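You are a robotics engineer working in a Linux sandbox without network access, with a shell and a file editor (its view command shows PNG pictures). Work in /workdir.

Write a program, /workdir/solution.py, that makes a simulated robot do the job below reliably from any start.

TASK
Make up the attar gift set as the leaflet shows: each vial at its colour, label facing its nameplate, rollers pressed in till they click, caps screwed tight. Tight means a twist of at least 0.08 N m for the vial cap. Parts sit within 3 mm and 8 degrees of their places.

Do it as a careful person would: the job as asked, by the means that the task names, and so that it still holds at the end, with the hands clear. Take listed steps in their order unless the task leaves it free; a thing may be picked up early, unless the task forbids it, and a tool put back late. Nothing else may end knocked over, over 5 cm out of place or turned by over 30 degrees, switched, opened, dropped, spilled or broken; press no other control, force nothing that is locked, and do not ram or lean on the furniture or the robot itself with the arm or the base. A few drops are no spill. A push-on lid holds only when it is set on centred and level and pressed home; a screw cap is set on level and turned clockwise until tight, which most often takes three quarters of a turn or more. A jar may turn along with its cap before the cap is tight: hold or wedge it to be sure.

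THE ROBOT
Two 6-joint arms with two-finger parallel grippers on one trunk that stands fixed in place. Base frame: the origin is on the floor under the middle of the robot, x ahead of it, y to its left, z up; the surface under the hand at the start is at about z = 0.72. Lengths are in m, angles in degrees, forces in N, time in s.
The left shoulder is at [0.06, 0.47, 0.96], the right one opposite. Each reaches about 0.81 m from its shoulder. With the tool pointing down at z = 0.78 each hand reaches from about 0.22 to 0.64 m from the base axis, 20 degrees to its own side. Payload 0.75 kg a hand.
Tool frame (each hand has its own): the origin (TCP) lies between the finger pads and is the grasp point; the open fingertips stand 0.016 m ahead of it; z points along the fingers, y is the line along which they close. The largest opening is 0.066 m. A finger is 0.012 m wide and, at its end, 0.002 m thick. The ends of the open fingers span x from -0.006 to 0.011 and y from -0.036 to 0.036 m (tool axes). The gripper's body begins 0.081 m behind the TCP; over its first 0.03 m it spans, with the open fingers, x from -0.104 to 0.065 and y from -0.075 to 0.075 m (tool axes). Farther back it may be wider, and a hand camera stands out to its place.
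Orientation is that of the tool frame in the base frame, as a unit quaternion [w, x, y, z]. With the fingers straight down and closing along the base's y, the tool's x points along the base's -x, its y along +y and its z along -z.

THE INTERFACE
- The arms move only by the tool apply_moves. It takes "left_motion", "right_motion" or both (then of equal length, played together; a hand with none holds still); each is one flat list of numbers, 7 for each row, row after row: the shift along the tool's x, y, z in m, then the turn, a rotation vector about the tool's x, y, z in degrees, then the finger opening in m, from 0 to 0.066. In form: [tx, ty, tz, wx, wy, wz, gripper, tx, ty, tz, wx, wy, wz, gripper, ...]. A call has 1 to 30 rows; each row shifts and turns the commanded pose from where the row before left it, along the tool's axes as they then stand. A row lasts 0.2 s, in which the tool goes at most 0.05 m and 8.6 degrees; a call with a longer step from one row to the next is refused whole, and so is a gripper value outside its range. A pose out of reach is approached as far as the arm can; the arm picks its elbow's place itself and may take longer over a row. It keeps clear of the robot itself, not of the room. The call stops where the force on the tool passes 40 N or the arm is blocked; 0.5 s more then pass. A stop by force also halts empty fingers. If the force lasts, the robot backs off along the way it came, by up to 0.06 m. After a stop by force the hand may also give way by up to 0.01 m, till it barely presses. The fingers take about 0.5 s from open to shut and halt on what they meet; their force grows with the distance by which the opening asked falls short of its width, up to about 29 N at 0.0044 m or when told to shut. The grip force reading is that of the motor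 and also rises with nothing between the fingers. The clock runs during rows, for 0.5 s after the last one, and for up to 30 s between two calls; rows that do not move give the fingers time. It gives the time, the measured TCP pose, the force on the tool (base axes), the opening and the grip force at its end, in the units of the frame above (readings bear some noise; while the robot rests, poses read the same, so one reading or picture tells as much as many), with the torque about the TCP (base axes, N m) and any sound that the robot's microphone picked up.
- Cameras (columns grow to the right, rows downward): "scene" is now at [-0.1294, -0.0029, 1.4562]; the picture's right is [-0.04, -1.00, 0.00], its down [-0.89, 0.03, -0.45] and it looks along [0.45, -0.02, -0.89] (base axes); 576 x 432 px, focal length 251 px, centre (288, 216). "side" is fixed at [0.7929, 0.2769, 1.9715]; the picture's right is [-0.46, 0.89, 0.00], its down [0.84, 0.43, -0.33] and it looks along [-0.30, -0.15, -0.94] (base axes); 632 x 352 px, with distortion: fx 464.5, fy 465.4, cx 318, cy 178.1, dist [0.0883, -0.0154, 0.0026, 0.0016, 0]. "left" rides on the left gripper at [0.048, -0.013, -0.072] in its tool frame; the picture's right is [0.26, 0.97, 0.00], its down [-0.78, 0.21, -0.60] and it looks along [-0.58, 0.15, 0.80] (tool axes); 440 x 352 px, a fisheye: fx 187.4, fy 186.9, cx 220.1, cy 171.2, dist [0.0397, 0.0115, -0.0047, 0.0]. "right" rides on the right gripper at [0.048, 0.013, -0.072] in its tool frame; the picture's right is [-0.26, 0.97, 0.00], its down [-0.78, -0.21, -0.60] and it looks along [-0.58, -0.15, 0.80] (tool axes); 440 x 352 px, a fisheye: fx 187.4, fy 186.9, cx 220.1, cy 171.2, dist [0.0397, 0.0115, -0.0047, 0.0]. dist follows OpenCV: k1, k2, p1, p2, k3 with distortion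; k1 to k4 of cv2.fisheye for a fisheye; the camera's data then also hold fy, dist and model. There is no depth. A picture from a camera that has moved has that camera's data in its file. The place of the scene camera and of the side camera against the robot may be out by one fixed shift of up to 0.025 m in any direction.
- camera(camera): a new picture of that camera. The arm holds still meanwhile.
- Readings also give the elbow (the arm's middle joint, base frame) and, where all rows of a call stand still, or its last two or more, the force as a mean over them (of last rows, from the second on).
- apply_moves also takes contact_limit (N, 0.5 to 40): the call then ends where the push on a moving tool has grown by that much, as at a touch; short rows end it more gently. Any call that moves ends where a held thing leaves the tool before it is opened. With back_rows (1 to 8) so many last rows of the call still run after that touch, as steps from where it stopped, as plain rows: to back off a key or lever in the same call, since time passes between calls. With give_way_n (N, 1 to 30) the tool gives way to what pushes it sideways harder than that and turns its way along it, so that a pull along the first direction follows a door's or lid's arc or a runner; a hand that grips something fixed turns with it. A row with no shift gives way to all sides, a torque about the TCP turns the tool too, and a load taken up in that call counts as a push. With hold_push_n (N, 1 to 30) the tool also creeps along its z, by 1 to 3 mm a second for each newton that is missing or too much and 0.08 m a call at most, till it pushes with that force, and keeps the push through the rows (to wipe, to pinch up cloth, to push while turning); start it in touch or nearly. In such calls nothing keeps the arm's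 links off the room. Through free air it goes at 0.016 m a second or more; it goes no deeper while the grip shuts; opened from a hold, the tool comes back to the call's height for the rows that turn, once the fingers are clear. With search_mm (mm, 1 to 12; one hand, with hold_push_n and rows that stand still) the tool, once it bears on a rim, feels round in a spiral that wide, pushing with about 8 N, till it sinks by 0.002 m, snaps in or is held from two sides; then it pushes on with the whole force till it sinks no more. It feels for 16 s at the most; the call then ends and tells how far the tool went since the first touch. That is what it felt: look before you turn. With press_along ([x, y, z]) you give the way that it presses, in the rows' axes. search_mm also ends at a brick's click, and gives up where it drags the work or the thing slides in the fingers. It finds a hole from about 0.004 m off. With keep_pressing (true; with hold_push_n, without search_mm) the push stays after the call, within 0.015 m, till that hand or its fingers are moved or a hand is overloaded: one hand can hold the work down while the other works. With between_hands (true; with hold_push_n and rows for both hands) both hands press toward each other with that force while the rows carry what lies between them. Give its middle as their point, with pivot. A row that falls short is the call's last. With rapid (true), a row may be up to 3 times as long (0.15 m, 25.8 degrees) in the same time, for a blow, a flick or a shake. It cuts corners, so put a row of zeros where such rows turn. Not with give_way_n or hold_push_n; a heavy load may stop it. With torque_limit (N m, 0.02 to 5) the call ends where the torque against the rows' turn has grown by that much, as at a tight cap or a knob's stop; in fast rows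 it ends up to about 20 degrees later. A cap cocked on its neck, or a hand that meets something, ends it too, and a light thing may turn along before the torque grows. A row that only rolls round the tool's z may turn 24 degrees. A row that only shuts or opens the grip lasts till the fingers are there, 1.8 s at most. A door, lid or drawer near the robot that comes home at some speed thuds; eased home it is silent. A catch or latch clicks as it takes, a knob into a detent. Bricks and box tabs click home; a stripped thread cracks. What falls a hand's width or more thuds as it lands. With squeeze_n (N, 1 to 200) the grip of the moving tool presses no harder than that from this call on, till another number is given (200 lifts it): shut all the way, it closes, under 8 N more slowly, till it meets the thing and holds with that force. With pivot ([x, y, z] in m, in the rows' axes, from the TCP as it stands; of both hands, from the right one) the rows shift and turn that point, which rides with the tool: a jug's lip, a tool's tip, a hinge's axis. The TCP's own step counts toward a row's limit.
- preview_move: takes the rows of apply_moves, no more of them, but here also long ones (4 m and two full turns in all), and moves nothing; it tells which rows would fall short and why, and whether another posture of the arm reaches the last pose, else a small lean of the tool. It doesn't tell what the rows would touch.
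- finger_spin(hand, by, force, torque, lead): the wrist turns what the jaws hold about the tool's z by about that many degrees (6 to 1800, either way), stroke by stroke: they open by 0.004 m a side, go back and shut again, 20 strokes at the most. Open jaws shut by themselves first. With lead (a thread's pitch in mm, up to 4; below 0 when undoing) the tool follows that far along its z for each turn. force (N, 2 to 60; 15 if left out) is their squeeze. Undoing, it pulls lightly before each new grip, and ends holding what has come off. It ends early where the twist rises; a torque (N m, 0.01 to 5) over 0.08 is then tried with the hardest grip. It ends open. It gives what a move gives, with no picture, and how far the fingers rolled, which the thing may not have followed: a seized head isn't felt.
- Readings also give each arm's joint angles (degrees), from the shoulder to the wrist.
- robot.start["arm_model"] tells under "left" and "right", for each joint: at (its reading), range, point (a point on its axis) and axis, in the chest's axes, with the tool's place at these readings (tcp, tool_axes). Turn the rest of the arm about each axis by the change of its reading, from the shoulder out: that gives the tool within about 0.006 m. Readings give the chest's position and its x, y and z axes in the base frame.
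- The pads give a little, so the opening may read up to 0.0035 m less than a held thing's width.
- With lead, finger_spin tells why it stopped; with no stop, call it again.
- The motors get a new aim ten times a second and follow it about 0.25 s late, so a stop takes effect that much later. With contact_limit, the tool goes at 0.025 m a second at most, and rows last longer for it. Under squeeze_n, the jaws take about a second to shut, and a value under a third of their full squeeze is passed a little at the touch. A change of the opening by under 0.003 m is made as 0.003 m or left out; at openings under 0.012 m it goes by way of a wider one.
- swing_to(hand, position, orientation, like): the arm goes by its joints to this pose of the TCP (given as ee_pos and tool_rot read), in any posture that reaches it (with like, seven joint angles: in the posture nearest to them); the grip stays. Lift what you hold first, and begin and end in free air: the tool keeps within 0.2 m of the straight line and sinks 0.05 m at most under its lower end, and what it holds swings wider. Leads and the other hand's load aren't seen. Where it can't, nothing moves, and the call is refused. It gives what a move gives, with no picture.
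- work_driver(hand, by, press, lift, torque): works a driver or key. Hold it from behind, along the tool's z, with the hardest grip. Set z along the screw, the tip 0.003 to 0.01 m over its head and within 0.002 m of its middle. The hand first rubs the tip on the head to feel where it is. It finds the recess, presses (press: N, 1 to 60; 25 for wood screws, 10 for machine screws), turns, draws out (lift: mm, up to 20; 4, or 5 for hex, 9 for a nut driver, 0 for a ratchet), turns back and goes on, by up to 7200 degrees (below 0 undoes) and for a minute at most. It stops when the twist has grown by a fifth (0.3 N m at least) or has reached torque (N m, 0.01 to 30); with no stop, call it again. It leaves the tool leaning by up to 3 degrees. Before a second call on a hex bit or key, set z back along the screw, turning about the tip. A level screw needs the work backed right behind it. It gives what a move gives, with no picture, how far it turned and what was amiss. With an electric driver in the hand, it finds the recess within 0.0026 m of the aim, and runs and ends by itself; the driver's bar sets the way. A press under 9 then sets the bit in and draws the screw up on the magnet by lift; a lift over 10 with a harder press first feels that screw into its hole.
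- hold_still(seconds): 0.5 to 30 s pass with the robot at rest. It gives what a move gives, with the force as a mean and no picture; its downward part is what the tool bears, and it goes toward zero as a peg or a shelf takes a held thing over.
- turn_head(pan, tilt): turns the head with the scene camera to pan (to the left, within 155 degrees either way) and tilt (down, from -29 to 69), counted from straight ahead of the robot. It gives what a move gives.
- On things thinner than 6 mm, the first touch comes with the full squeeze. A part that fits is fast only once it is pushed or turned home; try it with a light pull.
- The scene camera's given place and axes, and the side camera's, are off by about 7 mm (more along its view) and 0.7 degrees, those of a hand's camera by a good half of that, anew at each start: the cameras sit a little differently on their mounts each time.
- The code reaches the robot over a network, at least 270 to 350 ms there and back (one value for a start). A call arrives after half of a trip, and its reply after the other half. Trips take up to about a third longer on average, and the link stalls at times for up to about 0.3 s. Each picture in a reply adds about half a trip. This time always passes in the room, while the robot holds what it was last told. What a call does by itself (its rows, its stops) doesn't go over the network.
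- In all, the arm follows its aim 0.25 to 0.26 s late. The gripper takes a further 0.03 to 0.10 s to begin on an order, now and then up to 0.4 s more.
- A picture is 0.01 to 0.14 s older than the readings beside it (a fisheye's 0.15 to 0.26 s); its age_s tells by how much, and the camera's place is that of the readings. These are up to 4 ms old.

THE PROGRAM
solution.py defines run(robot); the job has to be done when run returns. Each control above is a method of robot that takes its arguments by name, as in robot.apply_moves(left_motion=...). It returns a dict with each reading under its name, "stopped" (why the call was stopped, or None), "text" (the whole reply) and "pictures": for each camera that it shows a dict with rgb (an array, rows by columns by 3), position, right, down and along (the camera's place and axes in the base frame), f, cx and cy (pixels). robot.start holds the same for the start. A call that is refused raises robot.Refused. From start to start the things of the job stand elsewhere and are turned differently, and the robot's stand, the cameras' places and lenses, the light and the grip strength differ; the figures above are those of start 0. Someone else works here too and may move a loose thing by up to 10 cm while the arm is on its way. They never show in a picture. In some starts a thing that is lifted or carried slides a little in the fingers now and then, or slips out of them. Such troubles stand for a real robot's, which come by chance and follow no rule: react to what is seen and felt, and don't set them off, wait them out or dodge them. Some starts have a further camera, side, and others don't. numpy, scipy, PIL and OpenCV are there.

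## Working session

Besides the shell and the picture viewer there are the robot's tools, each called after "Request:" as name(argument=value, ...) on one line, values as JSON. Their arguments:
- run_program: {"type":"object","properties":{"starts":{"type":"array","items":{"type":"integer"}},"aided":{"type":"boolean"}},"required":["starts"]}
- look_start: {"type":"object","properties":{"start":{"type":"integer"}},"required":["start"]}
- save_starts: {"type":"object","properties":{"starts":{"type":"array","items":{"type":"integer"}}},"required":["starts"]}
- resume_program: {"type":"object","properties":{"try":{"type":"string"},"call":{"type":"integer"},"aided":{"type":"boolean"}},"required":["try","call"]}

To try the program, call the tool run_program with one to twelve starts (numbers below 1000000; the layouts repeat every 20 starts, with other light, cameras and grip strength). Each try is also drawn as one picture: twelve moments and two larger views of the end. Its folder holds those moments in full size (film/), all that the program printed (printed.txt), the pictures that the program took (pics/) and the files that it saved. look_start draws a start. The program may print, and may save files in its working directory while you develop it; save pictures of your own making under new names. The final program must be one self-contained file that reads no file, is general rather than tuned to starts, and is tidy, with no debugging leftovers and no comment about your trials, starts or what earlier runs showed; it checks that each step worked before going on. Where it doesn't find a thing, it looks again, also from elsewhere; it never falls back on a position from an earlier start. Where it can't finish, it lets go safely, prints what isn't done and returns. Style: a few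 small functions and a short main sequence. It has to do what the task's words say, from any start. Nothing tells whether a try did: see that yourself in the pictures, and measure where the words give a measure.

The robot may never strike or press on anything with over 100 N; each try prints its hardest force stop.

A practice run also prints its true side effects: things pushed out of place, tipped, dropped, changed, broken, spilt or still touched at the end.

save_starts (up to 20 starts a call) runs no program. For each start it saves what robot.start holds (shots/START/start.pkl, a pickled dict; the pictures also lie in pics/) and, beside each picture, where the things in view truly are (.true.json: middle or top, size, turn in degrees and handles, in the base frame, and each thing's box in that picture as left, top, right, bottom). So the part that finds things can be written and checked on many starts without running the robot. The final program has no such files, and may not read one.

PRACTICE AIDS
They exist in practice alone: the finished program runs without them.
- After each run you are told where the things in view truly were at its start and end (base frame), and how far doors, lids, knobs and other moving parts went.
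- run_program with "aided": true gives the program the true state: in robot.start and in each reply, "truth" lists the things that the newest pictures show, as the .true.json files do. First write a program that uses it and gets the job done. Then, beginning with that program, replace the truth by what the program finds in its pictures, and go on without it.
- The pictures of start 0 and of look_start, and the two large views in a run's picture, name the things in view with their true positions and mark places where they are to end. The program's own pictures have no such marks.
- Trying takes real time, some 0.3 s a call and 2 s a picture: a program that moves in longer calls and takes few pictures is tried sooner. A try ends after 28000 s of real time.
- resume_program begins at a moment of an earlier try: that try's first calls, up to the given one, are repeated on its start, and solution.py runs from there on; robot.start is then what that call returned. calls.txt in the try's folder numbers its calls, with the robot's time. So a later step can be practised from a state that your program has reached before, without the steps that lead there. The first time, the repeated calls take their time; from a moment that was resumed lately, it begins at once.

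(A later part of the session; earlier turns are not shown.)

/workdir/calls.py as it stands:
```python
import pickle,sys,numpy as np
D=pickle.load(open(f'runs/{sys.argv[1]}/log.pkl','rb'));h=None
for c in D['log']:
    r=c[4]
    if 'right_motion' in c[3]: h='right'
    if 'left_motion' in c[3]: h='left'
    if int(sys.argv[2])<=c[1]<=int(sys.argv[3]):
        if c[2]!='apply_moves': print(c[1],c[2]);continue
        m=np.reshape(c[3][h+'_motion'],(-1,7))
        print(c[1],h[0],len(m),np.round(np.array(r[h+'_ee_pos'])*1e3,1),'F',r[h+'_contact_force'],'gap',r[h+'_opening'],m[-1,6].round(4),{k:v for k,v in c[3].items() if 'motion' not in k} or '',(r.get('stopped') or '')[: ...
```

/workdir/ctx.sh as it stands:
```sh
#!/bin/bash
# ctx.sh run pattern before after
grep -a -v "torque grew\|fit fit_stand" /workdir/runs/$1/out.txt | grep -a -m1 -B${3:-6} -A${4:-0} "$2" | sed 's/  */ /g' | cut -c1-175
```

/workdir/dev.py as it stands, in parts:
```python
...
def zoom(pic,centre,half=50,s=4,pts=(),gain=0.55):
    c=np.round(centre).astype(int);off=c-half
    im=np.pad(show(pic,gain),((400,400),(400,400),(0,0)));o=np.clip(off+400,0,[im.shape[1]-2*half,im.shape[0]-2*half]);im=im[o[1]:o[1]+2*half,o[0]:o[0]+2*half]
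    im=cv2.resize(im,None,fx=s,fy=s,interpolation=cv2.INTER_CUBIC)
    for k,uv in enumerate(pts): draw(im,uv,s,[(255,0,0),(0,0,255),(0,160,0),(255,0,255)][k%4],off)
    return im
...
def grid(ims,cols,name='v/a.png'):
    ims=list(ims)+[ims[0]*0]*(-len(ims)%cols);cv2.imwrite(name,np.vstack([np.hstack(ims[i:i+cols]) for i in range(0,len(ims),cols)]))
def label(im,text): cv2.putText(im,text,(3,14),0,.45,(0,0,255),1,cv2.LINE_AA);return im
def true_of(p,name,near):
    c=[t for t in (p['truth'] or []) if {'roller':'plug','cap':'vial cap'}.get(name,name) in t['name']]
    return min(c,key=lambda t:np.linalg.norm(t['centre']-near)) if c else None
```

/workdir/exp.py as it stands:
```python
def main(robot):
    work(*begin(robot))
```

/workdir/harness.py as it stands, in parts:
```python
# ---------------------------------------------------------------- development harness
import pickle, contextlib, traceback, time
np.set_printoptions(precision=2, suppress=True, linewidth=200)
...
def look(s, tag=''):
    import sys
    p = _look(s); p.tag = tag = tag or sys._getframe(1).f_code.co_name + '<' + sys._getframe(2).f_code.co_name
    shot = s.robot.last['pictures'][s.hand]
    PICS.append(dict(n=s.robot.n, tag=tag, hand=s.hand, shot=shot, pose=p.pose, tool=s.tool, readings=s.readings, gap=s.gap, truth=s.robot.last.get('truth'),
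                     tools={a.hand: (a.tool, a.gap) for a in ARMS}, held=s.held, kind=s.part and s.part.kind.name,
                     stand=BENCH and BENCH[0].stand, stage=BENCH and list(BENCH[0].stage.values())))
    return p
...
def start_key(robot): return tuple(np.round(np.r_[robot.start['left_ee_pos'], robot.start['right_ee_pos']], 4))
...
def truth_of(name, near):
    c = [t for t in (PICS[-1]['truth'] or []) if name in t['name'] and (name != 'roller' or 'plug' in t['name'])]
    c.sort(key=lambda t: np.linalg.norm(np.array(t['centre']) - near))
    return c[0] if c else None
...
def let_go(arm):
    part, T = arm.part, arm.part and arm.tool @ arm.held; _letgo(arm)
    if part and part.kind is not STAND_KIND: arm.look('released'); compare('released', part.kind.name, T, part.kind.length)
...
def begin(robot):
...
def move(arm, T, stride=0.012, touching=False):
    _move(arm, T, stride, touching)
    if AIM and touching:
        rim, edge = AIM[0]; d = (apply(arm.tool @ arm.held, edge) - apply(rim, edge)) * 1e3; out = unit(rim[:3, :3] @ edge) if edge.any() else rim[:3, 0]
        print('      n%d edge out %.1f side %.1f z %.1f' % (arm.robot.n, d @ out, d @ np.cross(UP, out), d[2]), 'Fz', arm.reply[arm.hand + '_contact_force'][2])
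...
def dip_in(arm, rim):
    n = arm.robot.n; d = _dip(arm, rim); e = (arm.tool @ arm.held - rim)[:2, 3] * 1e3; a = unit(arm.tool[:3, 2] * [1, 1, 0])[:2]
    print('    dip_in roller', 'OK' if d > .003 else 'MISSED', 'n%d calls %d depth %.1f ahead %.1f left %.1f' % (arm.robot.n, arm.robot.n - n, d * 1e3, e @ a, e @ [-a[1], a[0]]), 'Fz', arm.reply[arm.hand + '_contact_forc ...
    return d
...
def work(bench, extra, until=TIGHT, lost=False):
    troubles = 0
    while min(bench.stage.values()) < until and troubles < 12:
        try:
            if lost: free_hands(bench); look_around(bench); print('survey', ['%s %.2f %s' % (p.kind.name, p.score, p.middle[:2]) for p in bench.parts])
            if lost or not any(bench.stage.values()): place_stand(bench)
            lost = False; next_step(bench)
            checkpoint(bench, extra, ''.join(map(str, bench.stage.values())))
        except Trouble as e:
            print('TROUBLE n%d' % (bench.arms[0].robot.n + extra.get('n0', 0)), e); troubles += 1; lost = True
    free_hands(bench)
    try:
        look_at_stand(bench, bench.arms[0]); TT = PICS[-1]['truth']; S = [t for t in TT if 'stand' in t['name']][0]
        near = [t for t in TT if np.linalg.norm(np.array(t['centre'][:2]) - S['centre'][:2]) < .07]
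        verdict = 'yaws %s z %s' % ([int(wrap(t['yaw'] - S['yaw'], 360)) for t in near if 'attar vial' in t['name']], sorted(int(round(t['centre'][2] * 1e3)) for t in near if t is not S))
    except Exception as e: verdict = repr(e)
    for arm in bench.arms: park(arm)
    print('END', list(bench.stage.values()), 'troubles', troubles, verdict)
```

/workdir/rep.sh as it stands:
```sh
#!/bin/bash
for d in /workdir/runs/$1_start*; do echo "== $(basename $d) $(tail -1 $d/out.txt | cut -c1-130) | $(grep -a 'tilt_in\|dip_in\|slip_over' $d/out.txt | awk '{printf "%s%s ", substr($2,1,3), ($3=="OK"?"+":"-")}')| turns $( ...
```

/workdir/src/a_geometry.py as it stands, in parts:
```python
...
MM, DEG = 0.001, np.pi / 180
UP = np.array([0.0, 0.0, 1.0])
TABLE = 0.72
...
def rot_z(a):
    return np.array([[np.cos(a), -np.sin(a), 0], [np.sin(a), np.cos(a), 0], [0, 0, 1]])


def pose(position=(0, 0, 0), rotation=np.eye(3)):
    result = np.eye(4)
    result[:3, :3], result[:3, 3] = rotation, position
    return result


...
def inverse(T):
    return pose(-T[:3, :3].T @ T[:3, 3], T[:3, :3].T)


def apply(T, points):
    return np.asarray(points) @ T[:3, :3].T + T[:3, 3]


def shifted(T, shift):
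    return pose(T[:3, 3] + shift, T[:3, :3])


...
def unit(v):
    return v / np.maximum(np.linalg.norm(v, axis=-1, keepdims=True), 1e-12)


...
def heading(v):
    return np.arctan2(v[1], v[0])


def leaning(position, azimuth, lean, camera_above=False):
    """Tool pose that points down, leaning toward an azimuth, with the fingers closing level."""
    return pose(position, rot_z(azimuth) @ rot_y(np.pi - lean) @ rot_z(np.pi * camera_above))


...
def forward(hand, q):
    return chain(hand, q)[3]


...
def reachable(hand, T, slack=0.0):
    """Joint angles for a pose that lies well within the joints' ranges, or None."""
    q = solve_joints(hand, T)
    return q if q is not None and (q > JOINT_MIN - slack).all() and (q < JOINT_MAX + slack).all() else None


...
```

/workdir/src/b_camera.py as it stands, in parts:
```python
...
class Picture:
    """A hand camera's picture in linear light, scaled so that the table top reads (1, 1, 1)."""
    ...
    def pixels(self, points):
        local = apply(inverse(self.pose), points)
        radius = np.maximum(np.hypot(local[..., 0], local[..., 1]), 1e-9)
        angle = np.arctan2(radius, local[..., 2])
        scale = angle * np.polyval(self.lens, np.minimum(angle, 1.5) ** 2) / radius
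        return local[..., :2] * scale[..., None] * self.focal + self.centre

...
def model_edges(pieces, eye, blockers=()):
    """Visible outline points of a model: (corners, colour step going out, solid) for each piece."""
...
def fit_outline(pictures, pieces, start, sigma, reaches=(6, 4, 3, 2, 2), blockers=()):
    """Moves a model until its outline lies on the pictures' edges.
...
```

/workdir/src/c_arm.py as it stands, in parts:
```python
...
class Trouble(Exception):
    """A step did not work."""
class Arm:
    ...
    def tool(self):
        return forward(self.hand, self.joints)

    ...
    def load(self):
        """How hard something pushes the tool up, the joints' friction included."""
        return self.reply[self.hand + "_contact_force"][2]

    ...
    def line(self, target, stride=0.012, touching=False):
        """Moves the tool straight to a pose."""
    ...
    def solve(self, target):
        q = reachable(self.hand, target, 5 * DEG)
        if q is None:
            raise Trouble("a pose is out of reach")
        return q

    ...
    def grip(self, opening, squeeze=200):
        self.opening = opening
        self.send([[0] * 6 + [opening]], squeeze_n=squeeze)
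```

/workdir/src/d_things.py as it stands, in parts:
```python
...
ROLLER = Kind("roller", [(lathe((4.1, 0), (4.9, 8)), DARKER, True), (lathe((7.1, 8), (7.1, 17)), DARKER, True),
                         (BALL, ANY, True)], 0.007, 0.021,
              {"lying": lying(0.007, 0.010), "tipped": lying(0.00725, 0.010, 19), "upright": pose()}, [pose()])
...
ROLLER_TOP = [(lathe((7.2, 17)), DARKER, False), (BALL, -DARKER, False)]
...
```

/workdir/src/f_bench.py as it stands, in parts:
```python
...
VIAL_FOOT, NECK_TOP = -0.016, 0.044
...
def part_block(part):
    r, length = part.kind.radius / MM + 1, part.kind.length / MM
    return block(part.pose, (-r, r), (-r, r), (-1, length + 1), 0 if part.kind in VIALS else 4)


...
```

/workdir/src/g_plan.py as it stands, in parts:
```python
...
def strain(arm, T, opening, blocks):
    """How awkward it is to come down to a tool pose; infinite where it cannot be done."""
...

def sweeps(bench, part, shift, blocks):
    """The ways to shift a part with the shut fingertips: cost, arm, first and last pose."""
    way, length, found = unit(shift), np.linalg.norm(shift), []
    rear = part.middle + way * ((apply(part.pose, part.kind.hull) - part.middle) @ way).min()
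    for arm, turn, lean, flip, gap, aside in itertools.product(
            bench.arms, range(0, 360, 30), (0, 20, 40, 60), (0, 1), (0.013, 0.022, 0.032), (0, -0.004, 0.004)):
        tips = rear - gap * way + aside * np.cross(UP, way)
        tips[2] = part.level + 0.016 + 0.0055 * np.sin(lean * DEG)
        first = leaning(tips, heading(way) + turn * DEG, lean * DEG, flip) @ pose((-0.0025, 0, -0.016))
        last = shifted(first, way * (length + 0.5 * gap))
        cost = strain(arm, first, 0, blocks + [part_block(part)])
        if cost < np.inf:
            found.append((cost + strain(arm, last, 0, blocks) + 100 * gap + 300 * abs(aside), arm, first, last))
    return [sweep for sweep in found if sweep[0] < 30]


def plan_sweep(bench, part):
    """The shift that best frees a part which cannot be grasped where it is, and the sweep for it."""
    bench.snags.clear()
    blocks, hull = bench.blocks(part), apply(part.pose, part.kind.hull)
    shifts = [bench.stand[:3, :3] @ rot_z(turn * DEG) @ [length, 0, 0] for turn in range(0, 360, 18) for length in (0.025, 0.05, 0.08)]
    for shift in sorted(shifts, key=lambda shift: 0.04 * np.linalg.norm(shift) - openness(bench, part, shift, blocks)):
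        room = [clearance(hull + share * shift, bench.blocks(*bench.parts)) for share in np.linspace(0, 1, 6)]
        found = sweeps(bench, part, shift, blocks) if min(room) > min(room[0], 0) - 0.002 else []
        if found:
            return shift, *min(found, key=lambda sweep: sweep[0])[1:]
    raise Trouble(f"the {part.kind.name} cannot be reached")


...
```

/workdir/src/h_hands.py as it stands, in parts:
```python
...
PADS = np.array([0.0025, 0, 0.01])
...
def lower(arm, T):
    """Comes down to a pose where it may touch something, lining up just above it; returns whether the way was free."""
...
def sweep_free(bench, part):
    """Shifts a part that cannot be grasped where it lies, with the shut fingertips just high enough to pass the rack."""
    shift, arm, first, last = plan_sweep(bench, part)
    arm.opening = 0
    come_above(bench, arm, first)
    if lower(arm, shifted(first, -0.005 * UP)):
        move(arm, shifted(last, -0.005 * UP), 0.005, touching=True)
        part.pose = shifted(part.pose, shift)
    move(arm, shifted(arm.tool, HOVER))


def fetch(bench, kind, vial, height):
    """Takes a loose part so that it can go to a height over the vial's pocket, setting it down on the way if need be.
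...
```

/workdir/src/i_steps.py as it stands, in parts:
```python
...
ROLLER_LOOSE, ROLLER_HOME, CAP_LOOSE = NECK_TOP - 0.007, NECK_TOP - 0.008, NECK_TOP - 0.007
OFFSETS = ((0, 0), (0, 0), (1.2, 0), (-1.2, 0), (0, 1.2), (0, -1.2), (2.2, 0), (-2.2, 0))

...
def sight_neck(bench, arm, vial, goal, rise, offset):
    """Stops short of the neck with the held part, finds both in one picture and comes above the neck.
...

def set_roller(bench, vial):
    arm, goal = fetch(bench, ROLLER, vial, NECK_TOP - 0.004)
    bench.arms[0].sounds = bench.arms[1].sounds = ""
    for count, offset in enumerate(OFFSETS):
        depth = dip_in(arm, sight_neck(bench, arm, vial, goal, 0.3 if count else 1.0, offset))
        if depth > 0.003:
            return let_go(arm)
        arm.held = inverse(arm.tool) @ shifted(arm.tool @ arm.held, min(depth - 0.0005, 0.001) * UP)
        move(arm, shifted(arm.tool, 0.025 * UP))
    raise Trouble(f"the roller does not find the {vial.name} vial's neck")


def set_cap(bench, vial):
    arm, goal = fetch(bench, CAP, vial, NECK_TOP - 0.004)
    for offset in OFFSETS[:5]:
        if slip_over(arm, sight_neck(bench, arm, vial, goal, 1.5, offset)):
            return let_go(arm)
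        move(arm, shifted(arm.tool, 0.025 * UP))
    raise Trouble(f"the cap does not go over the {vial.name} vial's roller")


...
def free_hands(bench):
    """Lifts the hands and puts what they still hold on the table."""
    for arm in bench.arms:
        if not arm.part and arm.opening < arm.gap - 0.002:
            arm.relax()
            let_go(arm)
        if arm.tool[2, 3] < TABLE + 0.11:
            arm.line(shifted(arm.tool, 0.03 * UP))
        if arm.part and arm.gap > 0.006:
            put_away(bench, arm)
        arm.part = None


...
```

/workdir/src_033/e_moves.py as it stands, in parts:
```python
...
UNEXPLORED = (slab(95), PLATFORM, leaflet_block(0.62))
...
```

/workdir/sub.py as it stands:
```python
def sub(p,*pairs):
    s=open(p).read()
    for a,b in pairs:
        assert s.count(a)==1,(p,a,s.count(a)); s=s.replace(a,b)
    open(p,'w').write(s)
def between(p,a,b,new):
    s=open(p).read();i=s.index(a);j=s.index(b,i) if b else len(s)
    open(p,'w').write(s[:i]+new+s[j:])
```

```bash
cd /workdir && ./ctx.sh 034_start25 "TROUBLE n316" 6 0; python calls.py 034_start25 300 316; echo; ./ctx.sh 034_start24 "TROUBLE n353" 18 3;  ./ctx.sh 034_start24 "TROUBLE n481" 3 3; ./ctx.sh 034_start27 "TROUBLE n337" 5 6
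```

```text
 fit stand n290 est [326.6 19.13 732. ] tilt 0 yaw 96 true-est [-1.6 -1.13 0. ] tilt 0 yaw 96.0
 axis n290 roller score 0.90 [0.76 0.36]
 [296] ['heard: snap']
CHECKPOINT 331 call 298 t 550.1
 inspected(3, True) roller n304 est [523.95 263.86 726.94] tilt 90 yaw 96 true-est [-0.95 -3.86 0.06] tilt 90 yaw -174.0
SWEEP roller [0.52 0.26 0.73] shift [-20.65 45.54 0. ] left z [ 0.34 -0.03 -0.94]
TROUBLE n316 the roller is not where it was seen
300 camera
301 l 10 [541.8 237.7 775.5] F [-8.6, 4.9, 0.5] gap 0.0659 0.066  
302 camera
303 l 17 [485.4 205.7 787.1] F [-0.8, 1.3, 1.5] gap 0.0659 0.066  
304 camera
305 l 17 [527.5 234.7 798.8] F [-1.7, 1.2, 1.0] gap 0.0 0.0  
306 l 8 [525.2 235.7 749.5] F [-3.6, 3.3, 3.2] gap 0.0 0.0  
307 l 1 [528.8 234.2 753.7] F [3.2, -2.0, -4.4] gap 0.0 0.0  
308 l 2 [528.6 233.2 749.1] F [-4.8, 2.6, 2.7] gap 0.0 0.0  
309 l 15 [507.4 283.2 751.3] F [5.4, -3.2, -3.4] gap 0.0 0.0  
310 l 9 [509.3 281.4 799.3] F [2.3, -1.3, -5.4] gap 0.0 0.0  
311 l 7 [500.4 337.5 787. ] F [5.8, -2.3, -3.9] gap 0.0659 0.066  
312 camera
313 l 15 [473.  329.8 780.7] F [-4.2, 0.9, 2.3] gap 0.0659 0.066  
314 camera
315 l 14 [472.6 332.5 807.6] F [3.4, -0.1, -4.3] gap 0.0659 0.066  
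316 camera

 axis n284 roller score 0.89 [1.33 0.58]
 [292] ['heard: snap']
CHECKPOINT 331 call 294 t 603.2
 inspected(4, True) roller n303 est [266.78 148.64 726.73] tilt 90 yaw -100 true-est [-0.78 -3.64 0.27] tilt 90 yaw 78.0
PLAN roller left stage pitch 90 cost 8.9 ends [0.27 0.16 0.73] [0.32 0.12 0.73] cam z 0.26 0.00
 again 0.82 [ 0.61 0.25 -0.21]
 released roller n318 est [331.94 117.51 728.33] tilt 90 yaw -0 true-est [-0.94 -4.51 -1.33] tilt 90 yaw -91.0
 inspected(3, True) roller n324 est [332.18 115.8 726.7 ] tilt 90 yaw 1 true-est [-1.18 -2.8 0.3 ] tilt 90 yaw -91.0
PLAN roller left final pitch 55 cost 0.5 [0.32 0.12 0.73] [0.32 0.02 0.78] cam z -0.57 0.82
 again 0.53 [-2.56 -0.37 -0.23]
 held roller n337 est [349.66 47.59 821.89] tilt 0 yaw -149 true-est [ 0.34 -2.59 4.11] tilt 2 yaw 52.0
 fit stand n337 est [333.06 -30.29 732. ] tilt 0 yaw 106 true-est [-2.06 -3.71 0. ] tilt 0 yaw 106.0
 axis n337 neck score 1.00 [-0.27 -0.37]
 dip_in roller OK n346 calls 8 depth 3.4 ahead 0.2 left -0.4 Fz 6.6
 released roller n350 est [316.79 23.38 795.08] tilt 0 yaw -148 true-est [ 14.21 -56.38 -4.08] tilt 0 yaw 43.0
CHECKPOINT 332 call 351 t 729.8
 fit stand n353 est [333.18 -31.01 732. ] tilt 0 yaw 106 true-est [-2.18 -2.99 0. ] tilt 0 yaw 106.0
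 axis n353 roller score 0.82 [-3.23 2.29]
TROUBLE n353 no roller clicks into the khus vial
 fit stand n357 est [333.8 -29.73 732. ] tilt 0 yaw 106 true-est [-2.8 -4.27 0. ] tilt 0 yaw 106.0
survey ['cap 1.93 [0.38 0.23]', 'cap 1.89 [0.29 0.21]', 'cap 1.87 [0.56 0.12]', 'roller 1.21 [ 0.28 -0.01]', 'roller 0.98 [ 0.64 -0.14]']
PLAN stand left final pitch 0 cost 0.5 [ 0.33 -0.03 0.74] [ 0.36 -0.02 0.74] cam z 0.00 0.00
 axis n466 roller score 0.95 [-0.07 0.44]
 [473] ['heard: snap']
CHECKPOINT 333 call 475 t 983.9
TROUBLE n481 the cap is not where it was seen
 fit stand n486 est [350.49 -16.17 732. ] tilt 0 yaw 103 true-est [-2.49 -3.83 0. ] tilt 0 yaw 102.0
survey ['cap 1.97 [0.56 0.12]', 'cap 1.90 [0.38 0.29]', 'cap 1.89 [0.29 0.21]']
 inspected(4, True) cap n520 est [561.38 121.61 732.99] tilt 90 yaw 65 true-est [-1.38 -5.61 -1.99] tilt 90 yaw -116.0
 [324] ['heard: snap']
CHECKPOINT 331 call 326 t 649.9
 inspected(3, True) roller n333 est [266.29 8.81 726.85] tilt 90 yaw 60 true-est [ 3.71 -2.81 0.15] tilt 90 yaw 148.0
PLAN roller left final pitch 55 cost 1.7 [ 0.26 -0. 0.73] [ 0.32 -0.09 0.78] cam z -0.57 0.82
 again 0.54 [-0.93 -1.94 -0.26]
TROUBLE n337 something is in the fingers' way beside the roller
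 fit stand n342 est [377.5 -81.73 732. ] tilt 0 yaw -176 true-est [ 2.5 -4.27 0. ] tilt 0 yaw -178.0
survey ['cap 1.89 [0.34 0.29]', 'cap 1.75 [0.32 0.14]', 'cap 1.59 [ 0.3 -0. ]', 'roller 1.54 [0.27 0.01]']
 inspected(4, True) roller n376 est [266.87 8.57 726.96] tilt 90 yaw 61 true-est [ 3.13 -2.57 0.04] tilt 90 yaw 148.0
PLAN roller right stage pitch 90 cost 11.4 ends [ 0.26 -0. 0.73] [ 0.33 -0.17 0.73] cam z -0.26 0.00
 again 0.64 [-1.72 -0.76 -0.45]
 released roller n402 est [ 327.86 -181.25 726.07] tilt 90 yaw -60 true-est [-0.86 -2.75 0.93] tilt 90 yaw 29.0
```

```bash
cd /workdir && cat > t56.py <<'E'
from sv import *
def held_sets(runs):
    out=[]
    for run in runs:
        P=pickle.load(open(f'runs/{run}/log.pkl','rb'))['pics'];prev=None
        for i,p in enumerate(P):
            if p['tag'].startswith('sight_neck') and p['kind']=='roller':
                first=P[i-1]['tag'].startswith('pick_up')
                p=dict(p,run=run,first=first,pick=P[i-1] if first else None);p['pic']=Picture(p['shot'],p['pose']);out.append(p)
    return out
def errors(p,T):
    mid=apply(T,(0,0,.0105));t=true_of(p,'roller',mid);ts=true_of(p,'stand',mid)
    return (t['centre']-mid)*1e3-np.r_[(ts['centre']-p['stand'][:3,3])[:2],0]*1e3
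if __name__=='__main__':
    S=held_sets([os.path.basename(d) for d in sorted(glob.glob('runs/03[34]_*'))]);ims=[]
    for p in S:
        if not p['first']: continue
        T=p['tool']@p['held'];frame=pose(apply(p['tool'],PADS),rot_z(heading(p['tool'][:,1])-np.pi/2));within=inverse(frame)@T
        pieces=[(apply(within,c),s,o) for c,s,o in ROLLER_TOP]
        fits=[fit_outline([p['pic']],pieces,shifted(frame,-sl*MM*UP),(1.5,.3,1,.5,1.2,.7),(5,3,2,2)) for sl in (0,2,4,6,8)]
        f=max(fits,key=lambda f:f.score-.035*abs(f.pose[2,3]-frame[2,3])/MM);R=frame[:3,:3]
        e0=errors(p,T)@R;e1=errors(p,f.pose@within)@R
        print(p['run'],p['n'],'prior err',e0.round(1),'fit err',e1.round(1),' '.join('%.2f@%.1f'%(q.score,(q.pose-frame)[2,3]*1e3) for q in fits[:3]))
        if abs(e1[2])>1.5 or abs(e1[0])>2:
            pic=p['pic'];uv=lambda T:pic.pixels(apply(T,model_edges(ROLLER_TOP,apply(inverse(T),pic.eye))[0]))
            ims.append(label(zoom(pic,uv(T).mean(0),35,5,[uv(T),uv(f.pose@within)],.4),p['run']+' %d'%p['n']))
    grid(ims,4)
E
python t56.py
```

```text
033_start21 211 prior err [ 2.4 -0.3 -0.2] fit err [ 2.5 -0.2  0.5] 0.78@-0.6 0.81@-1.7 0.81@-3.0
033_start21 277 prior err [2.  1.7 0.8] fit err [ 1.8  1.8 -0.3] 0.50@1.1 0.37@-0.4 0.41@-1.7
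033_start21 346 prior err [ 1.7 -1.5  0.6] fit err [ 1.5 -1.8  0.8] 0.51@-0.2 0.54@-1.5 0.53@-2.8
033_start22 329 prior err [ 0.2 -3.1  3.5] fit err [ 0.  -3.5  3.6] 0.72@-0.1 0.76@-1.3 0.67@-2.5
033_start22 415 prior err [ 1.  -1.1  3.8] fit err [ 0.5 -1.6  3.9] 0.72@-0.0 0.68@-1.2 0.65@-2.3
033_start22 464 prior err [-17.3 -15.7  -0.1] fit err [-17.  -15.7   1.1] 0.90@-1.2 0.88@-2.1 0.88@-3.1
033_start22 563 prior err [0.3 0.7 0.8] fit err [1.2 0.3 2.2] 0.63@-0.1 0.88@-1.4 0.42@-4.8
033_start22 634 prior err [-0.5 -1.8  1.7] fit err [-0.2 -1.9  1.9] 0.83@-0.2 0.78@-1.7 0.67@-3.1
033_start23 195 prior err [ 5.  -3.7  1.9] fit err [ 6.2 -4.4  2.8] 0.72@0.5 0.81@-0.9 0.26@-3.2
033_start23 257 prior err [-0.5  1.   0.3] fit err [0.1 0.5 0.2] 0.97@0.2 0.95@-1.0 0.29@-4.5
033_start23 372 prior err [ 3.4 -0.6  0.5] fit err [ 2.2 -0.9  0.2] 0.75@0.2 0.71@-1.0 0.64@-2.3
033_start26 180 prior err [-1.3  4.6  1.5] fit err [-1.   4.7  1.9] 0.85@-0.4 0.82@-1.5 0.67@-2.7
033_start26 224 prior err [ 1.4  1.5 -2.4] fit err [ 2.1  1.3 -1.6] 0.78@-0.7 0.79@-1.7 0.38@-4.3
033_start26 323 prior err [ 1.  1. -1.] fit err [ 0.6  0.9 -0.6] 0.80@-0.4 0.74@-1.5 0.70@-2.7
034_start20 180 prior err [9.3 0.4 3.5] fit err [9.9 0.2 3.6] 0.87@-0.0 0.87@-1.3 0.77@-2.7
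034_start20 231 prior err [ 0.8  0.3 -0.1] fit err [2.5 0.1 3.1] 0.62@-1.0 0.64@-2.0 0.74@-3.2
034_start20 279 prior err [ 2.  -0.3  1.8] fit err [ 1.6 -0.5  2.7] 0.90@-0.8 0.89@-2.0 0.79@-3.2
034_start24 199 prior err [7.9 0.7 3.7] fit err [8.4 0.1 3.2] 0.93@0.6 0.93@-0.6 0.30@-3.8
034_start24 256 prior err [-1.6  0.2  0.6] fit err [-0.5 -0.3  1.9] 0.68@0.0 0.79@-1.2 0.29@-4.2
034_start24 337 prior err [-0.5 -0.1  3.1] fit err [ 0.8 -0.5  4.1] 0.86@0.4 0.90@-1.0 0.23@-4.3
034_start24 454 prior err [-0.1 -0.8  0.6] fit err [ 0.3 -1.   0.8] 0.82@-0.1 0.29@-2.7 0.25@-4.1
034_start25 240 prior err [6.2 2.2 0.1] fit err [7.1 2.1 1.8] 0.77@-0.4 0.82@-1.6 0.85@-3.2
034_start25 279 prior err [1.7 1.2 0.7] fit err [2.1 1.4 1.5] 0.76@-0.8 0.74@-2.0 0.82@-3.2
034_start27 225 prior err [ 0.  -3.8  1.1] fit err [-0.2 -4.   0.7] 0.62@0.4 0.58@-0.8 0.54@-2.0
034_start27 293 prior err [ 0.5 -0.2  0.6] fit err [ 1.5 -0.1  3.2] 0.74@-1.4 0.80@-2.5 0.80@-3.5
034_start27 419 prior err [-0.9 -1.4  2.7] fit err [-1.  -1.8  2.8] 0.66@-0.0 0.51@-1.3 0.53@-2.5
034_start34 216 prior err [1.1 1.2 0.2] fit err [1.8 0.6 1.5] 0.58@0.0 0.69@-1.2 0.58@-2.6
034_start34 292 prior err [-0.3  1.1 -0.2] fit err [ 0.   0.6 -0.2] 0.85@0.1 0.78@-0.9 0.43@-4.1
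034_start34 328 prior err [-0.5 -1.  -0.3] fit err [-0.  -1.5  1. ] 0.56@0.0 0.65@-1.2 0.67@-2.6
034_start37 195 prior err [ 8.6  1.2 -0.2] fit err [9.  0.9 0.1] 0.93@-0.1 0.93@-1.2 0.38@-4.1
034_start37 245 prior err [ 3.7  0.9 -2.9] fit err [ 4.1  0.9 -1.8] 0.83@-1.0 0.83@-2.0 0.86@-3.1
034_start37 311 prior err [ 2.3  0.4 -1. ] fit err [ 2.   0.4 -1. ] 0.88@0.0 0.78@-1.2 0.67@-2.4
```

View /workdir/v/a.png

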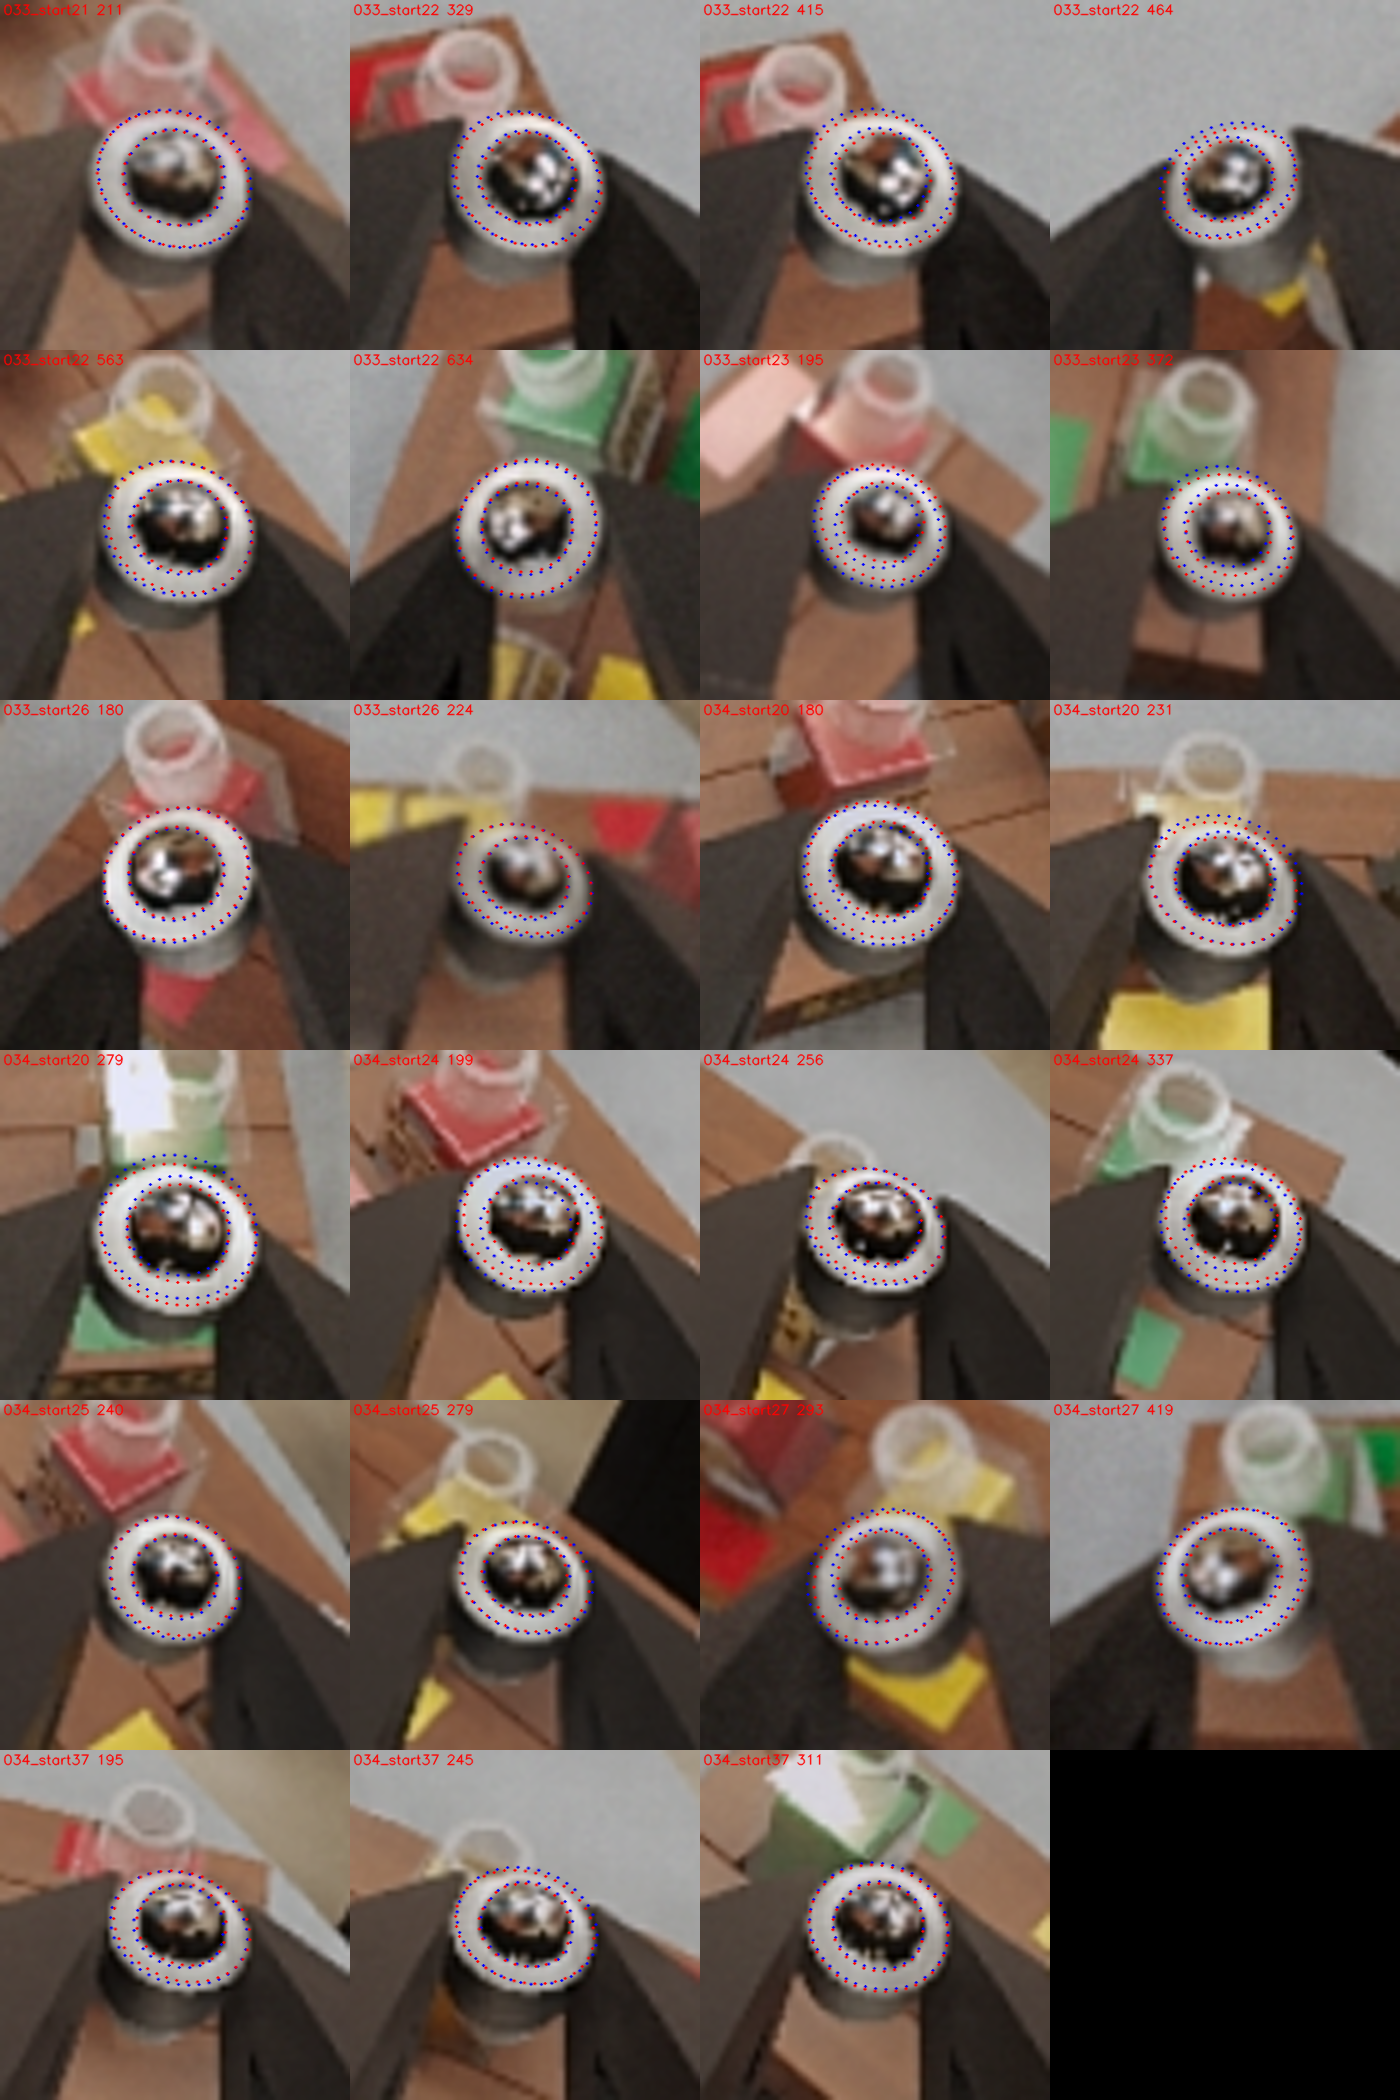

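```bash
cd /workdir && python - <<'E'
from sub import *
between('src/i_steps.py','def set_roller(','def set_cap(','''def set_roller(bench, vial):
    """Sets a roller loosely into the neck. It first touches the rim on purpose, to feel how high that is."""
    arm, goal = fetch(bench, ROLLER, vial, NECK_TOP - 0.004)
    bench.arms[0].sounds = bench.arms[1].sounds = ""
    for count, offset in enumerate((ON_RIM,) + OFFSETS):
        depth = dip_in(arm, sight_neck(bench, arm, vial, goal, 0.2 if count else 0.6, offset))
        if count and depth > 0.0028:
            return let_go(arm)
        arm.held = inverse(arm.tool) @ shifted(arm.tool @ arm.held, (min(depth, 0.0005) if count else depth) * UP)
        move(arm, shifted(arm.tool, 0.025 * UP))
    raise Trouble(f"the roller does not find the {vial.name} vial's neck")


''')
sub('src/i_steps.py',("OFFSETS = ((0, 0), (0, 0), (1.2, 0), (-1.2, 0), (0, 1.2), (0, -1.2), (2.2, 0), (-2.2, 0))",
"ON_RIM, OFFSETS = (0, 5), ((0, 0), (0, 0), (1.2, 0), (-1.2, 0), (0, 1.2), (0, -1.2), (2.2, 0), (-2.2, 0))"),
("        if arm.tool[2, 3] < TABLE + 0.11:\n            arm.line(shifted(arm.tool, 0.03 * UP))",
"        raised = shifted(arm.tool, 0.03 * UP)\n        if raised[2, 3] < TABLE + 0.14 and reachable(arm.hand, raised) is not None:\n            arm.line(raised)"))
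between('src/g_plan.py','def sweeps(','def plan_sweep(','''def sweeps(bench, part, shift, blocks):
    """The ways to shift a part with the shut fingertips: cost, arm, first and last pose.

    They go low, or else drag over the rack; from that height they would slide along a roller.
    """
    way, length, found = unit(shift), np.linalg.norm(shift), []
    rear = part.middle + way * ((apply(part.pose, part.kind.hull) - part.middle) @ way).min()
    levels = [(0.005, 0)] + [(0.016, 0.007)] * (part.kind is not ROLLER or abs(way @ part.pose[:3, 2]) < 0.75)
    for (height, dip), arm, turn, lean, flip, gap, aside in itertools.product(
            levels, bench.arms, range(0, 360, 30), (0, 20, 40, 60), (0, 1), (0.013, 0.022, 0.032), (0, -0.004, 0.004)):
        tips = rear - gap * way + aside * np.cross(UP, way)
        tips[2] = part.level + height + 0.0055 * np.sin(lean * DEG)
        first = leaning(tips, heading(way) + turn * DEG, lean * DEG, flip) @ pose((-0.0025, 0, -0.016))
        last = shifted(first, way * (length + 0.5 * gap))
        cost = strain(arm, first, 0, blocks + [part_block(part)]) + 100 * gap + 600 * (abs(aside) + dip)
        if cost < 30:
            found.append((cost + strain(arm, last, 0, blocks), arm, shifted(first, -dip * UP), shifted(last, -dip * UP)))
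    return [sweep for sweep in found if sweep[0] < 30]


''')
sub('src/h_hands.py',("with the shut fingertips just high enough to pass the rack.","with the shut fingertips."),
("lower(arm, shifted(first, -0.005 * UP))","lower(arm, first)"),("move(arm, shifted(last, -0.005 * UP), 0.005","move(arm, last, 0.005"))
sub('harness.py',("'OK' if d > .003 else 'MISSED'","'TOUCH' if sys._getframe(1).f_locals['count'] == 0 else 'OK' if d > .0028 else 'MISSED'"),
("import pickle, contextlib, traceback, time","import pickle, contextlib, traceback, time, sys"),
("troubles < 12:","troubles < 20:"))
sub('rep.sh',('($3=="OK"?"+":"-")','($3=="OK"?"+":$3=="TOUCH"?".":"-")'),('Error\\|SWEEP','Error\\|SWEEP\\|INJECT'))
open('faults.py','w').write('''FAULT = dict(p=0.0, left=0, kinds=('rose', 'jasmine', 'khus', 'roller', 'cap'))
RNG = []
_travel = travel
def travel(arm, target, blocks=UNEXPLORED):
    if not RNG: RNG.append(np.random.default_rng(int(abs(sum(start_key(arm.robot))) * 1e4) + FAULT.get('seed', 0)))
    if arm.part and arm.part.kind.name in FAULT['kinds'] and FAULT['left'] and sys._getframe(1).f_code.co_name != 'set_down' and RNG[0].random() < FAULT['p']:
        FAULT['left'] -= 1; share = RNG[0].choice([0, .3, .6, .8, 1.0]); name = arm.part.kind.name
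        if share: _travel(arm, shifted(forward(arm.hand, arm.joints + share * (arm.solve(target) - arm.joints)), 0.01 * UP), blocks)
        p = arm.tool[:3, 3]; arm.grip(arm.gap + .008); arm.robot.hold_still(seconds=1.5); arm.grip(0); arm.look('dropped'); t = truth_of(name, p)
        print('INJECT n%d' % arm.robot.n, name, 'share', share, 'from', p, 'to', t and (t['centre'], t['tilt']), 'in stand', t and apply(inverse(BENCH[0].stand), t['centre']) * 1e3)
        raise Trouble('dropped on purpose')
    _travel(arm, target, blocks)
''')
open('exp.py','w').write('''def main(robot):
    FAULT.update(p=0.45, left=4)
    work(*begin(robot))
''')
E
./build.sh harness.py faults.py exp.py
```

```text
(no output)
```

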